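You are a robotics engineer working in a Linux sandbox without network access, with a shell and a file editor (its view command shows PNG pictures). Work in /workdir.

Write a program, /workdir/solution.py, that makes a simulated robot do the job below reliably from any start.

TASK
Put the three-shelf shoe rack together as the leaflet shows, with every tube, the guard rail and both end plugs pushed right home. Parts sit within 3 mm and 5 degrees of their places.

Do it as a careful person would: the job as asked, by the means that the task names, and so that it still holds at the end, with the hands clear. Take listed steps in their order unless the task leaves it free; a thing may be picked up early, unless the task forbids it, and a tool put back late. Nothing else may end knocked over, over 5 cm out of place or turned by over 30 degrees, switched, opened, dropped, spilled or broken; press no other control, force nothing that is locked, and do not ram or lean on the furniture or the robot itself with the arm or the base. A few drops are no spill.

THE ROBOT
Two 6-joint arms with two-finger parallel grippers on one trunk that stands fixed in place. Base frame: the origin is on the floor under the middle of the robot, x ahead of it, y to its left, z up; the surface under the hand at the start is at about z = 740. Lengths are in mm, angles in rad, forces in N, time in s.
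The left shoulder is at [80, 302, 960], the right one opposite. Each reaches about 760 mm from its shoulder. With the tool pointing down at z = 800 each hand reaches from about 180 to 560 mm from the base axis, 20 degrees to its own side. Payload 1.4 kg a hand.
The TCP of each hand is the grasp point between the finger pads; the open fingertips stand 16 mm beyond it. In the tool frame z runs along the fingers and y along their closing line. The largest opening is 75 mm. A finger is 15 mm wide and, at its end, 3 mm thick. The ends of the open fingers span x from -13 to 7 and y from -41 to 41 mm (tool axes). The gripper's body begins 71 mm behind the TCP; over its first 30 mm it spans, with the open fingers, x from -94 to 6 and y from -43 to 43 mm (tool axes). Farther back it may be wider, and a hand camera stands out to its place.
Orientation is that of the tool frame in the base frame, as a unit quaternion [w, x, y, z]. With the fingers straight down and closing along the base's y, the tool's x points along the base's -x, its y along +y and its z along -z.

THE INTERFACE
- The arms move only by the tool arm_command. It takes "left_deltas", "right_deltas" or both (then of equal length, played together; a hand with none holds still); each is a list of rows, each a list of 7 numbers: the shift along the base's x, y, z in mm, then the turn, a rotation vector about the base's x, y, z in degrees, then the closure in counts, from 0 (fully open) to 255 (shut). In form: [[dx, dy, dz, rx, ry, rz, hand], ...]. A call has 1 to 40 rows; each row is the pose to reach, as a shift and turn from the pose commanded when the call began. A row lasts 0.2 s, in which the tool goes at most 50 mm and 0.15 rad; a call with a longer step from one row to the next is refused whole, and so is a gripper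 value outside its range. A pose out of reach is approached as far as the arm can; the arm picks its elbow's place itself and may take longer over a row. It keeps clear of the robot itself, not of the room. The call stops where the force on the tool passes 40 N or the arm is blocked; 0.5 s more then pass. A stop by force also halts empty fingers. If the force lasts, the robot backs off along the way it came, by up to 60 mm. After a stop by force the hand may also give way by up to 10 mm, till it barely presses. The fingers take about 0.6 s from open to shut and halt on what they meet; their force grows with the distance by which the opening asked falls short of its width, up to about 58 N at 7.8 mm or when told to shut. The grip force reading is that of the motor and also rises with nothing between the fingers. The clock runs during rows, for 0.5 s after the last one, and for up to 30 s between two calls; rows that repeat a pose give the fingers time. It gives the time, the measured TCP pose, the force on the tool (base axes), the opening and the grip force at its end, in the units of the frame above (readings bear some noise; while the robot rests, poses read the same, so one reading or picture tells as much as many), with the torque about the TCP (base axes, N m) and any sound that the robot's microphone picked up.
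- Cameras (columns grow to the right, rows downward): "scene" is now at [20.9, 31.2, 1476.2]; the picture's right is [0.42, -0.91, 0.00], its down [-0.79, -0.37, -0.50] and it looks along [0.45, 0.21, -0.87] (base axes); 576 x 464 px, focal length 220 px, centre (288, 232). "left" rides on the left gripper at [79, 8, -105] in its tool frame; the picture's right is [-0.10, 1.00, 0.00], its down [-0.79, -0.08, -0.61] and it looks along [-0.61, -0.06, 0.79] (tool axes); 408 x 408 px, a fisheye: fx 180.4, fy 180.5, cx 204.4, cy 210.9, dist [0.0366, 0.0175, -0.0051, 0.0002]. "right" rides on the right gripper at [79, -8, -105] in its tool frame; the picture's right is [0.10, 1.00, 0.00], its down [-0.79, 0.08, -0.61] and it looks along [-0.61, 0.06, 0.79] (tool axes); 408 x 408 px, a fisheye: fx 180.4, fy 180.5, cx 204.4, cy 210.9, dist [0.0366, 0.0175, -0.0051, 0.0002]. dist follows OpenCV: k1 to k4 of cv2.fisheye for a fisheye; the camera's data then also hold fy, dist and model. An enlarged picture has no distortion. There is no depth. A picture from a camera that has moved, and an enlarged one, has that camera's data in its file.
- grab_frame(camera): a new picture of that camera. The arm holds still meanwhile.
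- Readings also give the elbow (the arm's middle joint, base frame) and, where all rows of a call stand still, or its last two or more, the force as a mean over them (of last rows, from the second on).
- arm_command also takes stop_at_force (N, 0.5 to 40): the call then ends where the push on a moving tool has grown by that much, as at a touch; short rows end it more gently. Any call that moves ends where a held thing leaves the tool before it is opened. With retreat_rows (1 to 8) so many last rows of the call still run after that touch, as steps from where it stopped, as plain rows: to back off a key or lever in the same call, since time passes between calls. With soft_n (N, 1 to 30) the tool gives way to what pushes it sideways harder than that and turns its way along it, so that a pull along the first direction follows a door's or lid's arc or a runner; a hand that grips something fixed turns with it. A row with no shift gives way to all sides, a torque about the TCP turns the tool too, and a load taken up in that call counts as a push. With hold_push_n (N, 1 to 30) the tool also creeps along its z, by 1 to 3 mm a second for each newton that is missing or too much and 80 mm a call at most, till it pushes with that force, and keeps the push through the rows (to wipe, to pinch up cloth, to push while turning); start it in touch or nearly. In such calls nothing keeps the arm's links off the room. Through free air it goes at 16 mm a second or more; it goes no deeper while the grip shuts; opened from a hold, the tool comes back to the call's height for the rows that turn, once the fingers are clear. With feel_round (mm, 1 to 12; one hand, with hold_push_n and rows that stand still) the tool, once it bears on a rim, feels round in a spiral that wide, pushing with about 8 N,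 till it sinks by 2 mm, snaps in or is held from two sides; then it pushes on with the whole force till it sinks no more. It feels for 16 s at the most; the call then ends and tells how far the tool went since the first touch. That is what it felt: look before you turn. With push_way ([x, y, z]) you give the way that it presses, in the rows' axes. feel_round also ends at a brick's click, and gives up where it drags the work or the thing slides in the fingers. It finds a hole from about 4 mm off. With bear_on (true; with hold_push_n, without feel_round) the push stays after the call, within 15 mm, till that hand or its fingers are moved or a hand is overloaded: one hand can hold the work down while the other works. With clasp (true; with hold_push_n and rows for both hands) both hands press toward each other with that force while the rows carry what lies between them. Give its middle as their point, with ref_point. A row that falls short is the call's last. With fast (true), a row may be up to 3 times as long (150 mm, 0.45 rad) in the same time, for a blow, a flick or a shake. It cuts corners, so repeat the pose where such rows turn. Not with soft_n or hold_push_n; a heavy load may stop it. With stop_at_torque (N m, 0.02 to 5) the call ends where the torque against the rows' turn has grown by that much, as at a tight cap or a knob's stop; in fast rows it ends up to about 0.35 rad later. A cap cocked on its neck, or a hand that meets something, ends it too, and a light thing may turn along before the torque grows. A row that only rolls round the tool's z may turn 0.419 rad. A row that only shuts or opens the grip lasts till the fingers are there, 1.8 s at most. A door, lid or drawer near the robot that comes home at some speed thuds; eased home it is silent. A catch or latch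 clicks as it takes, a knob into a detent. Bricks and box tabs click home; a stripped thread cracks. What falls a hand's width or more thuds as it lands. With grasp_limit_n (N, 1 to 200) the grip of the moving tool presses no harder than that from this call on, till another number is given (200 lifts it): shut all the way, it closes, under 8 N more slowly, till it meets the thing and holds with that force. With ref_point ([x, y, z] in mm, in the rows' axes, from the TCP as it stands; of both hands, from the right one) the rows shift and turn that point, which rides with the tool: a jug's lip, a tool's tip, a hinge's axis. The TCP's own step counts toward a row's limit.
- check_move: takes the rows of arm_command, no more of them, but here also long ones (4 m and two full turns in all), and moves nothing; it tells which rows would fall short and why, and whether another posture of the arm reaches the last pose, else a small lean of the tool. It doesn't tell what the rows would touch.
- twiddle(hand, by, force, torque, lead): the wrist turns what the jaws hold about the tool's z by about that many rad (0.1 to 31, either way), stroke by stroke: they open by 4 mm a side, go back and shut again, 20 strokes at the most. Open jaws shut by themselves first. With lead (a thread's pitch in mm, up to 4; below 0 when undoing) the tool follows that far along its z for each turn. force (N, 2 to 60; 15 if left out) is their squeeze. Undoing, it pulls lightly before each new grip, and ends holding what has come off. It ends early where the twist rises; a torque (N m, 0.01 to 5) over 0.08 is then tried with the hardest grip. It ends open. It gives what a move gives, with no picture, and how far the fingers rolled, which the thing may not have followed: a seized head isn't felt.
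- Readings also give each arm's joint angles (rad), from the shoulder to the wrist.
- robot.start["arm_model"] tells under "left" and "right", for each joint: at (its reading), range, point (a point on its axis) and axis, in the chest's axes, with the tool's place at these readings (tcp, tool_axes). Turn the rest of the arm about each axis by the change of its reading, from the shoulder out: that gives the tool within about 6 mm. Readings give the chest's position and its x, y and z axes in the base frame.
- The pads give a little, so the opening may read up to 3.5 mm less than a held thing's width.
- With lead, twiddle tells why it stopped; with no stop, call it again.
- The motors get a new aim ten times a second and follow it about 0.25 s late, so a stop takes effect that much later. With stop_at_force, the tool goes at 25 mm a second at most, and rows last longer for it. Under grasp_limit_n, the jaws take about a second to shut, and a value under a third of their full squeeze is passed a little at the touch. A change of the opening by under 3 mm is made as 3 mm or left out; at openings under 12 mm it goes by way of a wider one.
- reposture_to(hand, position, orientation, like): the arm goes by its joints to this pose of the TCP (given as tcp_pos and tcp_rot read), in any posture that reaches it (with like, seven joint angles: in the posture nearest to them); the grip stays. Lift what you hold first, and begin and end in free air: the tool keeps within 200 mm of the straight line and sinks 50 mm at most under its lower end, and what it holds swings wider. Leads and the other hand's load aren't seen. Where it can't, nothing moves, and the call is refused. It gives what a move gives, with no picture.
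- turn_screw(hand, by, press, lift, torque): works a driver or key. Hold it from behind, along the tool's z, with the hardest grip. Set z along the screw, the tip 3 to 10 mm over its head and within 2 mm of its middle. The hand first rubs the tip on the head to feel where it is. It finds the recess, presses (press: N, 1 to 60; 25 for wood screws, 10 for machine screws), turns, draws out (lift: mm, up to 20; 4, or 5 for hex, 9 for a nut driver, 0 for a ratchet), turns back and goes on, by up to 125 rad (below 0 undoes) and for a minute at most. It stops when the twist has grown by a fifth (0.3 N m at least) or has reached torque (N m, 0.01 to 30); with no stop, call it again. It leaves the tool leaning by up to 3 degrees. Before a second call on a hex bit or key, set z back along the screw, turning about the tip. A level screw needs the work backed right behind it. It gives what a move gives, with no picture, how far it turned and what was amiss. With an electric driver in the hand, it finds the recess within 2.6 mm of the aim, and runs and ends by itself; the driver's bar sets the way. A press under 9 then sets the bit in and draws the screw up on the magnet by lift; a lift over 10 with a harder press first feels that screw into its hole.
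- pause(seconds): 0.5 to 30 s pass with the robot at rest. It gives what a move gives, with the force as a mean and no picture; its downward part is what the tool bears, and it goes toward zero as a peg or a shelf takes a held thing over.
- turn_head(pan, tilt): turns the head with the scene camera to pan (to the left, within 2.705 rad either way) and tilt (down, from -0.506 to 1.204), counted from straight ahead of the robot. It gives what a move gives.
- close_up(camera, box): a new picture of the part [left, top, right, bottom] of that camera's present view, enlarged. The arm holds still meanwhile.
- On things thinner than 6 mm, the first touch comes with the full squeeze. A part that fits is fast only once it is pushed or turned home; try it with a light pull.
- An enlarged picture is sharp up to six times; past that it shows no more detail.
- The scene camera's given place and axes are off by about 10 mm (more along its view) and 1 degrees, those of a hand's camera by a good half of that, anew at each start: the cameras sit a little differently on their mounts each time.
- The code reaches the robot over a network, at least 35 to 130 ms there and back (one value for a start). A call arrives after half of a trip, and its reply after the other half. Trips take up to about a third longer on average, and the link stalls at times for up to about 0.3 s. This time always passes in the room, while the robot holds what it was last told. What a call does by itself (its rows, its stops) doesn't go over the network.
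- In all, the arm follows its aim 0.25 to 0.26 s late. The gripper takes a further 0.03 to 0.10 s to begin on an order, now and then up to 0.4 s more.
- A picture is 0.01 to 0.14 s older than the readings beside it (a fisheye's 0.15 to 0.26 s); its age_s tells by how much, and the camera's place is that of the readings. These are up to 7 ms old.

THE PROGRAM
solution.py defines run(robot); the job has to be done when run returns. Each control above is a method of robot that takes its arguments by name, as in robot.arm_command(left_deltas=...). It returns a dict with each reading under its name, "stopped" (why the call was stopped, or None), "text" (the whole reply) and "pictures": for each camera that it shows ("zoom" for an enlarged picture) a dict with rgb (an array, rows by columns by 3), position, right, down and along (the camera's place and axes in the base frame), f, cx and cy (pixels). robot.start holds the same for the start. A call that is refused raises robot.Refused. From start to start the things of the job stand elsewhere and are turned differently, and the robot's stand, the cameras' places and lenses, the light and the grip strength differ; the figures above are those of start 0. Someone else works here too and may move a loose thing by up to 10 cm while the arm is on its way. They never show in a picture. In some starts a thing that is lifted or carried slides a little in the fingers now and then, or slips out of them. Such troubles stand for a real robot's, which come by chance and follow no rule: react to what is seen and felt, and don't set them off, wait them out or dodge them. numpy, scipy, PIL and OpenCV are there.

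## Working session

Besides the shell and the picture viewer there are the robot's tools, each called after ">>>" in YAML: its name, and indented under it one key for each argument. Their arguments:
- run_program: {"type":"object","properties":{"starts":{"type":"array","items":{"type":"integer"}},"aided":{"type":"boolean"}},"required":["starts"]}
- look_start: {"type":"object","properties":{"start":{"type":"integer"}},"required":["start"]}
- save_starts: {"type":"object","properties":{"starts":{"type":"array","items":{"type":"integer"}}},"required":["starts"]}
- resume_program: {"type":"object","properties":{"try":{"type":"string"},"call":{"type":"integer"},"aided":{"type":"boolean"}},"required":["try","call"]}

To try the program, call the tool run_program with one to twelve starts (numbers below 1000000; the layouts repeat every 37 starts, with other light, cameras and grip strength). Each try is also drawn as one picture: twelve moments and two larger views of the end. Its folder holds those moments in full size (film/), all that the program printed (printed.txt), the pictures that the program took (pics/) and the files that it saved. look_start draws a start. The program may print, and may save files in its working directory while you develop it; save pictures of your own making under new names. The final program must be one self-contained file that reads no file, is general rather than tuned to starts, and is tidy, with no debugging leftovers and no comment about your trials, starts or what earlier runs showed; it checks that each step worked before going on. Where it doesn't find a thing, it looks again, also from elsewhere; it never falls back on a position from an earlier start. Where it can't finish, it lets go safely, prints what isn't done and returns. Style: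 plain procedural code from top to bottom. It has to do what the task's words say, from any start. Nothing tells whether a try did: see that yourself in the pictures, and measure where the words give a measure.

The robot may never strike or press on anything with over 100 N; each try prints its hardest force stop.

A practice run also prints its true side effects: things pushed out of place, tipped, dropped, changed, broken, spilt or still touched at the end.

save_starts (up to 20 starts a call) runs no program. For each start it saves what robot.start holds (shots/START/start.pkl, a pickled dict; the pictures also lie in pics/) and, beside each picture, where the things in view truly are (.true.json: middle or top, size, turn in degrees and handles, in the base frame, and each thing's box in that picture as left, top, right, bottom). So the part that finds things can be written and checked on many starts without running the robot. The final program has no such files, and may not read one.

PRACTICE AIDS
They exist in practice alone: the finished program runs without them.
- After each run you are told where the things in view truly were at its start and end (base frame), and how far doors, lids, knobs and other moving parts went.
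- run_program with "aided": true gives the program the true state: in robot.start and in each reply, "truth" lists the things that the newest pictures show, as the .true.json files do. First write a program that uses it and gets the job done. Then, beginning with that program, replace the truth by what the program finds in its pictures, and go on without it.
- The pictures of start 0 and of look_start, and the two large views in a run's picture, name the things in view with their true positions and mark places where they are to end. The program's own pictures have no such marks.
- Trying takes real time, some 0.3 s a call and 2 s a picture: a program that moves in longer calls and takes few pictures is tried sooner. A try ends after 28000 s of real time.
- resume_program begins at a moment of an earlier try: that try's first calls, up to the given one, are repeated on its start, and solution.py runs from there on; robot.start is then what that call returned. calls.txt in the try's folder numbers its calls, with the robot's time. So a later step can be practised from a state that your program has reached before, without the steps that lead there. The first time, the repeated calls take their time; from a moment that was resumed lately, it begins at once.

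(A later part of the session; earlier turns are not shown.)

View /workdir/tmp/b.png

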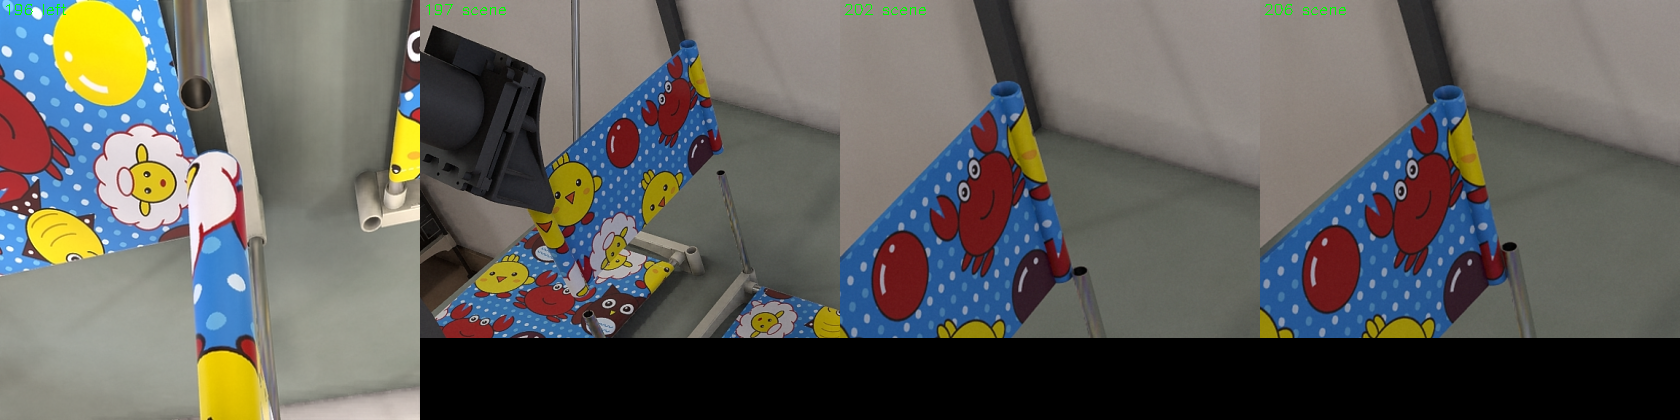

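```bash
cd /workdir && wc -l src/*.py && cat src/core.py
```

```text
   245 src/core.py
    85 src/dev.py
   343 src/move.py
   325 src/parts.py
   280 src/see.py
   125 src/shelves.py
  1266 src/steps.py
  2669 total
import itertools

import cv2
import numpy as np
from scipy.sparse.csgraph import dijkstra
from scipy.spatial.distance import cdist
from scipy.spatial.transform import Rotation

# Lengths are in mm. Poses are 4x4 matrices in the table frame, which is the
# base frame as the scene camera sees it, levelled on the shelves.
JOINTS = [0, 1, 3, 4, 5, 6]
UP = np.array([0.0, 0.0, 1.0])
FULL_OPEN = 75.0
OTHER = dict(left='right', right='left')

S = {}


class Failed(Exception):
    """Something did not go as planned."""


# ---------------------------------------------------------------- geometry

def turn(v):
    return cv2.Rodrigues(np.array(v, float))[0]


def turn_vector(R):
    return Rotation.from_matrix(R).as_rotvec()


def rigid(R=np.eye(3), p=(0, 0, 0)):
    T = np.eye(4)
    T[:3, :3], T[:3, 3] = R, p
    return T


def shift(x=0.0, y=0.0, z=0.0):
    return rigid(p=(x, y, z))


def flat(x, y, z, yaw):
    return rigid(turn([0, 0, yaw]), (x, y, z))


def inv(T):
    return rigid(T[:3, :3].T, -T[:3, :3].T @ T[:3, 3])


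def put(T, P):
    return np.asarray(P, float) @ T[:3, :3].T + T[:3, 3]


def nudge(x):
    return rigid(turn(x[3:6]), x[:3])


def twist(T):
    return np.r_[T[:3, 3], turn_vector(T[:3, :3])]


def about(point, v):
    R = turn(v)
    return rigid(R, point - R @ point)


def unit(v):
    return np.asarray(v, float) / np.linalg.norm(v)


def yaw_of(T):
    return np.arctan2(T[1, 0], T[0, 0])


def tool(p, yaw, pitch, roll=0.0):
    """Tool pose with the fingers heading `yaw`, dipping by `pitch` (degrees)."""
    a, b = np.radians([yaw, pitch])
    z = np.array([np.cos(b) * np.cos(a), np.cos(b) * np.sin(a), -np.sin(b)])
    y = np.array([-np.sin(a), np.cos(a), 0.0])
    return rigid(np.c_[np.cross(y, z), y, z] @ turn([0, 0, np.radians(roll)]), p)


def blend(A, B, s):
    R = turn(s * turn_vector(B[:3, :3] @ A[:3, :3].T)) @ A[:3, :3]
    return rigid(R, A[:3, 3] + s * (B[:3, 3] - A[:3, 3]))


def gap_between(A, B):
    return np.r_[B[:3, 3] - A[:3, 3], turn_vector(B[:3, :3] @ A[:3, :3].T)]


# ---------------------------------------------------------------- the arms
# Each arm carries an error model that is learned from its camera's pictures:
# joint offsets, sag, play, a passing joint error, its foot and its camera mount.

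OFFSET, SAG, PLAY, PASSING, FOOT, MOUNT = (slice(6 * k, 6 * k + 6) for k in range(6))
STIFFNESS = np.array([80.0, 80.0, 80.0, 10.0, 10.0, 10.0])
PASSING_SIZE = np.radians([0.05, 0.06, 0.08, 0.12, 0.12, 0.12])


def start_arm(hand):
    model = S['robot'].start['arm_model'][hand]
    size = np.r_[np.radians([1, 1, 1.5, 2, 2, 2, 0, 0.04, 0.08, 0.4, 0.4, 0.4, 0.08, 0, 0, 0, 0.06, 0.03]),
                 PASSING_SIZE, 12, 12, 6, np.radians([0.5, 0.5, 1]), 6, 6, 6, np.radians([0.5, 0.5, 0.5])]
    arm = dict(axis=np.array([unit(model['axis'][k]) for k in JOINTS]),
               point=np.array(model['point'])[JOINTS] + S['robot'].start['chest position'],
               at=np.array(model['at'])[JOINTS], range=np.array(model['range'])[JOINTS],
               tcp=rigid(Rotation.from_matrix(np.array(model['tool_axes']).T).as_matrix(),
                         np.add(model['tcp'], S['robot'].start['chest position'])),
               x=np.zeros(36), cov=np.diag(size ** 2), way=np.zeros(6), closure=0, q=None, held=None)
    arm['x'][PLAY] = np.radians([-0.07, 0, 0, 0, -0.05, -0.02])
    arm['lengths'] = arm_lengths(arm)
    S[hand] = arm
    read_arm(hand, S['robot'].start)
    arm['command'] = chain(hand, arm['q'])[0]
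    arm['mount'] = inv(arm['command']) @ camera_pose(S['robot'].start['pictures'][hand])


def arm_lengths(arm):
    foot, shoulder, elbow, wrist, yaw_point, roll_point = arm['point']
    upper, fore = elbow - shoulder, wrist - elbow
    bend = arm['at'][2] - np.arccos(unit(upper) @ unit(fore))
    link = np.linalg.norm(np.cross(yaw_point - wrist, arm['axis'][4]))
    centre = put(inv(arm['tcp']), yaw_point + arm['axis'][4] * ((roll_point - yaw_point) @ arm['axis'][4]))
    sense = np.sign(arm['axis'][4] @ np.cross(arm['axis'][3], arm['tcp'][:3, 2]))
    return (np.linalg.norm(upper), np.linalg.norm(fore), link, -centre[2], -centre[0],
            np.linalg.norm((shoulder - foot)[:2]), bend, sense)


def chain(hand, q):
    """Nominal tool pose, and every joint's axis and a point on it."""
    arm, T, axes, points = S[hand], np.eye(4), [], []
    for axis, point, angle in zip(arm['axis'], arm['point'], q - arm['at']):
        axes.append(T[:3, :3] @ axis)
        points.append(put(T, point))
        T = T @ about(point, axis * angle)
    return T @ arm['tcp'], np.array(axes), np.array(points)


def jacobian(T, axes, points):
    return np.c_[np.cross(axes, T[:3, 3] - points), axes].T


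def own_weight(T, axes, points):
    """Rough torque of gravity on every joint (N m)."""
    centres = np.vstack([points[0], (points[1:4] + points[2:5]) / 2, points[5], put(T, [-40, 0, -90])])
    weights = 9.8e-3 * np.array([0, 1.4, 1.0, 0.45, 0.4, 0.6])
    return np.array([axes[j] @ np.cross(weights[j:] @ (centres[j:] - points[j]), -UP) for j in range(6)])


def true_chain(hand, q):
    arm = S[hand]
    x = arm['x']
    load = own_weight(*chain(hand, q)) - [0, 7, 5.5, 1, 0, 0]
    T, axes, points = chain(hand, q + x[OFFSET] + x[SAG] * load + x[PLAY] * arm['way'] + x[PASSING])
    foot = shift(*x[FOOT][:3]) @ about(arm['point'][0], x[FOOT][3:])
    return foot @ T, axes @ foot[:3, :3].T, put(foot, points), load


def read_arm(hand, reply):
    arm = S[hand]
    q = np.array(reply[hand + '_joint angles'])[JOINTS]
    T, axes, points = chain(hand, q)
    J = jacobian(T, axes, points)[:3]
    q = q + J.T @ np.linalg.solve(J @ J.T + 400 ** 2 * np.eye(3), reply[hand + '_tcp_pos'] - T[:3, 3])
    if arm['q'] is not None:
        step = q - arm['q']
        step *= np.abs(step) > 0.0008
        arm['way'] = np.clip(arm['way'] + step / 0.0015, -1, 1)
        keep = np.ones(36)
        keep[PASSING] = np.exp(-np.abs(step).max() / 0.25)
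        arm['x'] *= keep
        arm['cov'] *= np.outer(keep, keep)
        arm['cov'][PASSING, PASSING] += np.diag((1 - keep[PASSING] ** 2 + 0.01) * PASSING_SIZE ** 2)
    arm.update(q=q, gap=reply[hand + '_finger_gap'], force=np.array(reply[hand + '_contact_force']))


def where(hand):
    """Best guess of the tool's true pose."""
    return true_chain(hand, S[hand]['q'])[0]


def camera_of(hand):
    return where(hand) @ S[hand]['mount'] @ nudge(S[hand]['x'][MOUNT])


def camera_slopes(hand):
    """How the camera's pose, in its own axes, follows the arm's error model."""
    arm, C = S[hand], camera_of(hand)
    _, axes, points, load = true_chain(hand, arm['q'])
    own = np.kron(np.eye(2), C[:3, :3].T)
    J = own @ jacobian(C, axes, points)
    foot = own @ np.c_[np.eye(6)[:, :3], jacobian(C, np.eye(3), arm['point'][[0, 0, 0]])]
    return np.c_[J, J * load, J * arm['way'], J, foot, np.eye(6)]


def learn_arm(hand, seen, spread):
    """Kalman update of the error model from a camera pose that was measured."""
    arm, H = S[hand], camera_slopes(hand)
    K = arm['cov'] @ H.T @ np.linalg.inv(H @ arm['cov'] @ H.T + spread)
    arm['x'] = arm['x'] + K @ twist(inv(camera_of(hand)) @ seen)
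    arm['cov'] = arm['cov'] - K @ H @ arm['cov']
    arm['cov'] = (arm['cov'] + arm['cov'].T) / 2


def bearing(hand, p):
    """Direction of a point from the arm's foot (degrees)."""
    d = np.asarray(p)[:2] - S[hand]['point'][0][:2]
    return np.degrees(np.arctan2(d[1], d[0]))


def posture(hand, T):
    """Joint readings for a nominal tool pose, and how far they are from their limits (rad)."""
    arm = S[hand]
    upper, fore, link, hand_length, aside, shoulder_out, bend, sense = arm['lengths']
    wrist = put(T, [-aside, 0, -hand_length])
    heading = np.radians(bearing(hand, wrist))
    out, across = np.array([np.cos(heading), np.sin(heading), 0]), np.array([-np.sin(heading), np.cos(heading), 0])
    z = T[:3, 2]
    dip = np.arctan2(-z[2], z @ out) + np.pi / 2
    reach = np.array([np.linalg.norm((wrist - arm['point'][0])[:2]) - shoulder_out, wrist[2] - arm['point'][1][2]])
    reach -= link * np.array([np.sin(dip), np.cos(dip)])
    cosine = (reach @ reach - upper ** 2 - fore ** 2) / (2 * upper * fore)
    elbow = np.arccos(np.clip(cosine, -1, 1))
    shoulder = np.arctan2(*reach) - np.arctan2(fore * np.sin(elbow), upper + fore * np.cos(elbow))
    q = np.array([heading * arm['axis'][0][2], shoulder, elbow + bend, dip - shoulder - elbow - bend,
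                  np.arccos(sense * z @ across), np.arctan2(sense * across @ T[:3, 0], across @ T[:3, 1])])
    return q, min((q - arm['range'][:, 0]).min(), (arm['range'][:, 1] - q).min(), 1.3 * (0.97 - cosine))


def joints_for(hand, target, rounds=4):
    """Joint readings that bring the true tool to `target`, and their margin."""
    T = target
    for _ in range(rounds):
        q, margin = posture(hand, T)
        T = chain(hand, q)[0] @ inv(true_chain(hand, q)[0]) @ target
    return q, margin


def reach(hand, target):
    q, margin = joints_for(hand, target)
    if margin < -0.03:
        raise Failed(f'the {hand} hand cannot reach {np.round(target[:3, 3])}')
    return q
```

```bash
cd /workdir && cat src/move.py
```

```text
# ---------------------------------------------------------------- moving
# The joints are soft, so every row leads the wanted posture by what friction
# and the held weight will take away again.

FRICTION = np.array([2.0, 0.0, 2.5, 2.5, 4.0, 4.0]) / 1000


def call(name, **arguments):
    try:
        reply = getattr(S['robot'], name)(**arguments)
    except S['robot'].Refused as refusal:
        raise Failed(f'{name} was refused: {refusal}')
    record(name, arguments, reply)  # DEV
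    if 'left_tcp_pos' in reply:
        for hand in ('left', 'right'):
            read_arm(hand, reply)
    return reply


def play(hand, poses, **options):
    """Send the arm through poses, given as it reads them. Says whether it got through."""
    arm = S[hand]
    for first in range(0, len(poses), 40):
        part = poses[first:first + 40]
        steps = [gap_between(arm['command'], T) for T in part]
        rows = [[*map(float, s[:3]), *map(float, np.degrees(s[3:])), arm['closure']] for s in steps]
        reply = call('arm_command', **{hand + '_deltas': rows}, **options)
        short = reply['stopped'] or 'out of reach' in reply['text']
        arm['command'] = chain(hand, arm['q'])[0] if short else part[-1]
        if arm['held'] and (arm['gap'] < 4 or 'left the tool' in str(reply['stopped'])):
            arm['held'] = None
            raise Failed(f'a part slipped out of the {hand} hand')
        if short:
            return False
    return True


def give(hand, q, force, point):
    """How far the joints yield to the reaction of a force (N) that acts at a point of the tool."""
    T, axes, points = chain(hand, q)
    return jacobian(T @ shift(*point), axes, points)[:3].T @ force / 1000 / STIFFNESS


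def drag(hand, q):
    """Each joint's lag from friction, and its sag under what the hand holds."""
    held = S[hand]['held']
    friction = FRICTION + [0, 0.65e-3 * abs(own_weight(*chain(hand, q))[1]) + 1e-4, 0, 0, 0, 0]
    return friction, give(hand, q, held['weight'] * UP, held['centre']) if held else 0 * q


def follow(hand, path, touch=False, rest=2):
    """Take the joints along a list of postures. With `touch`, the way may end against something."""
    arm, last = S[hand], S[hand]['q']
    friction, sag = drag(hand, last)
    lead = posture(hand, arm['command'])[0] - last - sag
    way = np.clip(lead / friction, -1, 1)
    strain = lead - way * friction
    rows = []
    for k, q in enumerate(path):
        friction, sag = drag(hand, q)
        way, last = np.clip(way + (q - last) / 0.0006, -1, 1), q
        rows.append(q + friction * way + sag + strain * max(0, 1 - (k + 1) / min(len(path), 4)))
    through = play(hand, [chain(hand, q)[0] for q in rows + rows[-1:] * rest])
    if through and not touch:
        arm['command'] = chain(hand, arm['q'] + rows[-1] - last)[0]
    miss = gap_between(chain(hand, last)[0], chain(hand, arm['q'])[0])  # DEV
    DEV['log'][-1]['miss'] = miss  # DEV
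    if np.linalg.norm(miss[:3]) > 4 and not touch: note('  missed by', hand, miss[:3], np.degrees(miss[3:]))  # DEV
    return through


def paced(hand, path, pace, easing=3):
    """Postures along path(0..1), eased at both ends, with the tool going at most `pace` mm a row."""
    s = np.linspace(0, 1, 25)
    poses = [chain(hand, path(v))[0] for v in s]
    steps = np.array([gap_between(A, B) for A, B in zip(poses, poses[1:])])
    cost = np.maximum(np.linalg.norm(steps[:, :3], axis=1), 320 * np.linalg.norm(steps[:, 3:], axis=1)) / pace
    done = np.r_[0, np.cumsum(cost + 1e-9)]
    count = int(np.ceil(done[-1]))
    share = np.cumsum(np.convolve(np.ones(count), np.ones(min(count, easing))))
    return [path(v) for v in np.interp(share / share[-1] * done[-1], done, s)]


def line(hand, target, pace=25.0, touch=False):
    """Straight move of the true tool to `target`."""
    first, last = chain(hand, S[hand]['q'])[0], chain(hand, reach(hand, target))[0]
    return follow(hand, paced(hand, lambda s: posture(hand, blend(first, last, s))[0], pace), touch)


def swing(hand, postures, pace=35.0):
    """Move by the joints through some postures."""
    corners = [S[hand]['q'], *postures]
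    path = sum((paced(hand, lambda s: a + s * (b - a), pace, 5) for a, b in zip(corners, corners[1:])), [])
    if not follow(hand, path, rest=4) and np.abs(S[hand]['q'] - corners[-1]).max() > 0.06:
        raise Failed(f'the {hand} arm was stopped on its way')


def settle(hand, target, point=(0, 0, 0), within=(0.8, 2.0), tries=4, pace=12.0):
    """Work against friction till `point` of the tool is where `target` has it."""
    for _ in range(tries):
        now = where(hand)
        error = put(target, point) - put(now, point)
        upright = np.linalg.norm(gap_between(now, target)[3:]) < 0.012
        if np.linalg.norm(error[:2]) < within[0] and abs(error[2]) < within[1] and upright:
            break
        line(hand, shift(*(0.85 * error)) @ now if upright else blend(now, target, 0.9), min(pace, 0.5 + np.linalg.norm(error) / 2))
    return put(target, point) - put(where(hand), point)


def press(hand, force, point=(0, 0, 0), hold=3):
    """One push with so many newtons from where the tool stands, eased off again within the call."""
    q = S[hand]['q']
    first, rest = posture(hand, S[hand]['command'])[0], q + drag(hand, q)[1]
    last = rest + give(hand, q, force, point)
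    grow = paced(hand, lambda s: first + s * (last - first), 25.0)
    fall = paced(hand, lambda s: last + s * (rest - last), 30.0)
    return play(hand, [chain(hand, p)[0] for p in grow + grow[-1:] * hold + fall + fall[-1:] * 2])


def bear_down(hand, by):
    """Push straight down, as hard as would take the free tool `by` mm lower. The push stays."""
    q = S[hand]['q']
    step = give(hand, q, -UP, (0, 0, 0))
    step *= -by / (jacobian(*chain(hand, q))[2] @ step)
    follow(hand, paced(hand, lambda s: q + s * step, 6), touch=True)


def fingers(hand, opening, rows=3):
    S[hand]['closure'] = int(round(255 * (1 - opening / FULL_OPEN)))
    play(hand, [S[hand]['command']] * rows)
    return S[hand]['gap']


# ---------------------------------------------------------------- keeping clear
# Things are boxes in S['boxes']; the arm, and what it holds, is a set of balls.

FINGER_BALLS = np.array([[-3, 1, 8, 8], [-7, 2, -10, 10], [-14, 4, -30, 14], [-14, 12, -55, 18], [-50, 12, -58, 18]])
BODY_BALLS = np.array([[-22, 16, -92, 30], [-22, -16, -92, 30], [-66, 16, -92, 30], [-66, -16, -92, 30],
                       [-44, 0, -140, 38], [-44, 0, -190, 45]])
WRIST = np.array([-44, 0, -166.0])
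CAMERA_BALLS = np.array([[84, 8, -112, 18], [58, 8, -126, 10], [35, 8, -135, 10], [12, 8, -143, 10]])
OWN_BODY = dict(plate=(inv(shift(0, 0, 430)), np.array([161, 465, 430])),
                left=(inv(shift(55, 300, 900)), np.array([67, 55, 108])),
                right=(inv(shift(55, -300, 900)), np.array([67, 55, 108])))
NOTHING = np.zeros((1, 3)), np.zeros(1)
FIRST_FOREARM_BALL, FIRST_BODY_BALL = 4, 11
FIRST_FINGER_BALL = FIRST_BODY_BALL + len(BODY_BALLS) + len(CAMERA_BALLS)
FIRST_LOAD_BALL = FIRST_FINGER_BALL + 2 * len(FINGER_BALLS)


def box(name, T, half):
    S['boxes'][name] = inv(T), np.array(half, float)


def block(name, low, high):
    box(name, shift(*np.add(low, high) / 2), np.subtract(high, low) / 2)


def balls(hand, q, gap, held):
    T, _, points, _ = true_chain(hand, q)
    finger = FINGER_BALLS + [0, gap / 2, 0, 0]
    own = np.vstack([BODY_BALLS, CAMERA_BALLS * [1, 1 if hand == 'left' else -1, 1, 1], finger, finger * [1, -1, 1, 1]]
                    + ([held['balls']] if held else []))
    motor = points[4] + 22 * unit(points[4] - put(T, WRIST))
    links = np.vstack([np.linspace(points[1], points[2], 4, endpoint=False), np.linspace(points[2], points[3], 6), motor])
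    return np.vstack([links, put(T, own[:, :3])]), np.r_[np.full(len(links), 44.0), own[:, 3]]


def distances(points, boxes=None):
    """Distance of every point (columns) from every box (rows); negative inside."""
    frames, halves = map(np.array, zip(*(boxes or S['boxes']).values()))
    out = np.abs(points @ frames[:, :3, :3].transpose(0, 2, 1) + frames[:, None, :3, 3]) - halves[:, None]
    return np.linalg.norm(np.maximum(out, 0), axis=2) + np.minimum(out.max(2), 0)


def present_balls(hand):
    arm = S[hand]
    if arm.get('balls for') is not arm['q']:
        arm['balls for'], arm['balls'] = arm['q'], balls(hand, arm['q'], arm['gap'], arm['held'])
    return arm['balls']


def clearance(hand, q, gap, held=None, skip=(), other=None):
    """Least distance of the arm from things and from the robot. Fingers and load may touch those in `skip`."""
    centres, radii = balls(hand, q, gap, held)
    places, sizes = other or present_balls(OTHER[hand])
    apart = np.vstack([distances(centres), (cdist(places, centres) - sizes[:, None]).min(0)]) - radii
    apart[[name in skip for name in (*S['boxes'], 'other arm')], FIRST_FINGER_BALL:] = np.inf
    S['nearest'] = (*S['boxes'], 'other arm')[apart.min(1).argmin()], apart.min(0).argmin()  # DEV
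    as_read = centres + put(chain(hand, q)[0], BODY_BALLS[0, :3]) - centres[FIRST_BODY_BALL]
    trunk = (distances(as_read, OWN_BODY) - radii)[:, FIRST_FOREARM_BALL:]
    carried = cdist(centres[:FIRST_BODY_BALL], centres[FIRST_LOAD_BALL:]) - radii[FIRST_LOAD_BALL:] - radii[0]
    if 2 * trunk.min() < apart.min(): S['nearest'] = 'own', trunk.min(0).argmin() + 4  # DEV
    return min(apart.min(), 2 * trunk.min(), carried.min(initial=np.inf))


def detours(hand, q):
    """Postures above this one, and nearer to the arm's foot or farther from it."""
    T = chain(hand, q)[0]
    inward = unit((S[hand]['point'][0] - T[:3, 3]) * [1, 1, 0])
    found = [posture(hand, shift(*(up * UP + back * inward)) @ T) for up in (0, 40, 90, 160, 240, 320) for back in (0, 70, 150, 240, -90)]
    return [p for p, margin in found[1:] if margin > 0.02]


def strays(hand, start, goal, count):
    """Postures scattered round the straight way between two others."""
    chance, found = S['chance'], []
    for _ in range(8 * count):
        q = start + chance.uniform(-0.1, 1.1) * (goal - start) + chance.normal(size=6) * chance.uniform(0.05, 0.35)
        again, margin = posture(hand, chain(hand, q)[0])
        if len(found) < count and margin > 0.02 and np.abs(again - q).max() < 0.05:
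            found.append(q)
    return found


def route(hand, goal, room=22.0):
    """Short way to a posture that keeps `room` clear, or as nearly so as can be found."""
    arm = S[hand]
    ends = [arm['q'], goal]

    def free(q):
        return clearance(hand, q, arm['gap'], arm['held'])

    at_ends = [free(q) for q in ends]

    def shortfall(q):
        return min(room, *[c - 1 + 0.12 * np.linalg.norm((q - end) * 400) for c, end in zip(at_ends, ends)]) - free(q)

    def leg_shortfall(a, b, steps):
        worst = 1.0
        for s in sorted(np.linspace(0, 1, steps)[1:-1], key=lambda s: (2.5 * s + 0.25) % 0.5):
            worst = max(worst, shortfall(a + s * (b - a)))
            if worst > room - 6:
                return np.inf
        return worst - 1

    nodes, checked = list(ends), {}
    for more in (lambda: [], lambda: detours(hand, ends[0]) + detours(hand, goal), lambda: strays(hand, *ends, 120),
                 lambda: strays(hand, *ends, 200)):
        nodes += [q for q in more() if shortfall(q) < 4]
        lengths = cdist(*[np.array(nodes) * [500, 500, 400, 200, 200, 100]] * 2)
        cost = lengths + 60
        for (a, b), worst in checked.items():
            cost[a, b] = cost[b, a] = cost[a, b] + 60 * worst
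        for _ in range(900):
            total, before = dijkstra(cost, indices=1, return_predecessors=True)
            way = [0]
            while np.isfinite(total[0]) and way[-1] != 1:
                way.append(before[way[-1]])
            legs = [tuple(sorted(leg)) for leg in zip(way, way[1:])]
            unknown = [leg for leg in sorted(legs) if leg not in checked]
            if not unknown:
                break
            a, b = unknown[0]
            checked[a, b] = leg_shortfall(nodes[a], nodes[b], int(lengths[a, b] / 22) + 3)
            cost[a, b] = cost[b, a] = cost[a, b] + 60 * checked[a, b]
        if legs and not unknown and (len(nodes) > 90 or sum(checked[leg] for leg in legs) < 2):
            break
    if not legs or unknown:
        raise Failed(f'the {hand} arm finds no free way')
    if len(legs) > 3 or sum(checked[leg] for leg in legs) > 2: note('  tight route', [round(checked[leg]) for leg in legs], len(nodes), len(checked), round(total[0]), np.array(at_ends))  # DEV
    return [nodes[k] for k in way[1:]]


def travel(hand, target, pace=35.0):
    swing(hand, route(hand, reach(hand, target)), pace)


def ease(hand, poses, gap, held=None, skip=(), least=-9.0, other=None):
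    """1 if the poses lie well within reach and clear of things, 0 if one is at a limit or touches."""
    worst = 1.0
    for T in poses:
        q, margin = joints_for(hand, T, 2)
        worst = min(worst, margin / 0.12)
        if worst > least:
            worst = min(worst, clearance(hand, q, gap, held, skip, other) / 18)
        if worst <= least:
            break
    return worst


def easiest(options, rate, least=-9.0):
    """The option with the best rate(option, least) less its cost, and that worth. Options are (cost, option)."""
    best = None
    for cost, option in sorted(options, key=lambda o: o[0]):
        if 1 - cost <= least:
            break
        worth = rate(option, least + cost) - cost
        if worth > least:
            best, least = option, worth
    return best, least


def load(pose, weight, centre, balls, rests=()):
    """What the hand holds: the part's pose in the tool frame, its weight, its balls, and poses to leave it at."""
    return dict(pose=pose, weight=weight, centre=put(pose, centre), balls=np.c_[put(pose, balls[:, :3]), balls[:, 3]],
                own=(weight, centre, balls), rests=rests)


def take_up(hand, T, part, rests=None):
    """Note that the hand now holds the part that stood at T."""
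    S[hand]['held'] = load(inv(where(hand)) @ T, *part, rests or [T])
    map_things()


def held_at(hand):
    return where(hand) @ S[hand]['held']['pose']


def seen_held(hand, T):
    """Note where the held part was seen."""
    held = S[hand]['held']
    S[hand]['held'] = load(inv(where(hand)) @ T, *held['own'], held['rests'])


def tool_for(hand, T):
    """Tool pose that puts the held part at T."""
    return T @ inv(S[hand]['held']['pose'])


def in_sight(hand, G, point, skip=()):
    """1 if the hand's camera has a good view of a point with the tool at G, 0 if it barely shows."""
    C = G @ S[hand]['mount'] @ nudge(S[hand]['x'][MOUNT])
    aside = np.degrees(np.arccos(unit(put(inv(C), point))[2]))
    apart = distances(np.linspace(C[:3, 3], point, 30)[2:-4])[[name not in skip for name in S['boxes']]]
    return min(1, (62 - aside) / 5, (apart.min() - 3) / 8)


def draw_away(hand, way, pace):
    """Straight along `way`, by as much of it as the arm can reach."""
    ways = [s * way for s in np.linspace(0, 1, 11)[1:] if joints_for(hand, shift(*s * way) @ where(hand))[1] > 0.02]
    if ways:
        line(hand, shift(*ways[-1]) @ where(hand), pace)


def rise(hand, by, pace):
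    draw_away(hand, by * UP, pace)


def back_off(hand, by=45.0, pace=15.0):
    draw_away(hand, -by * where(hand)[:3, 2], pace)
```

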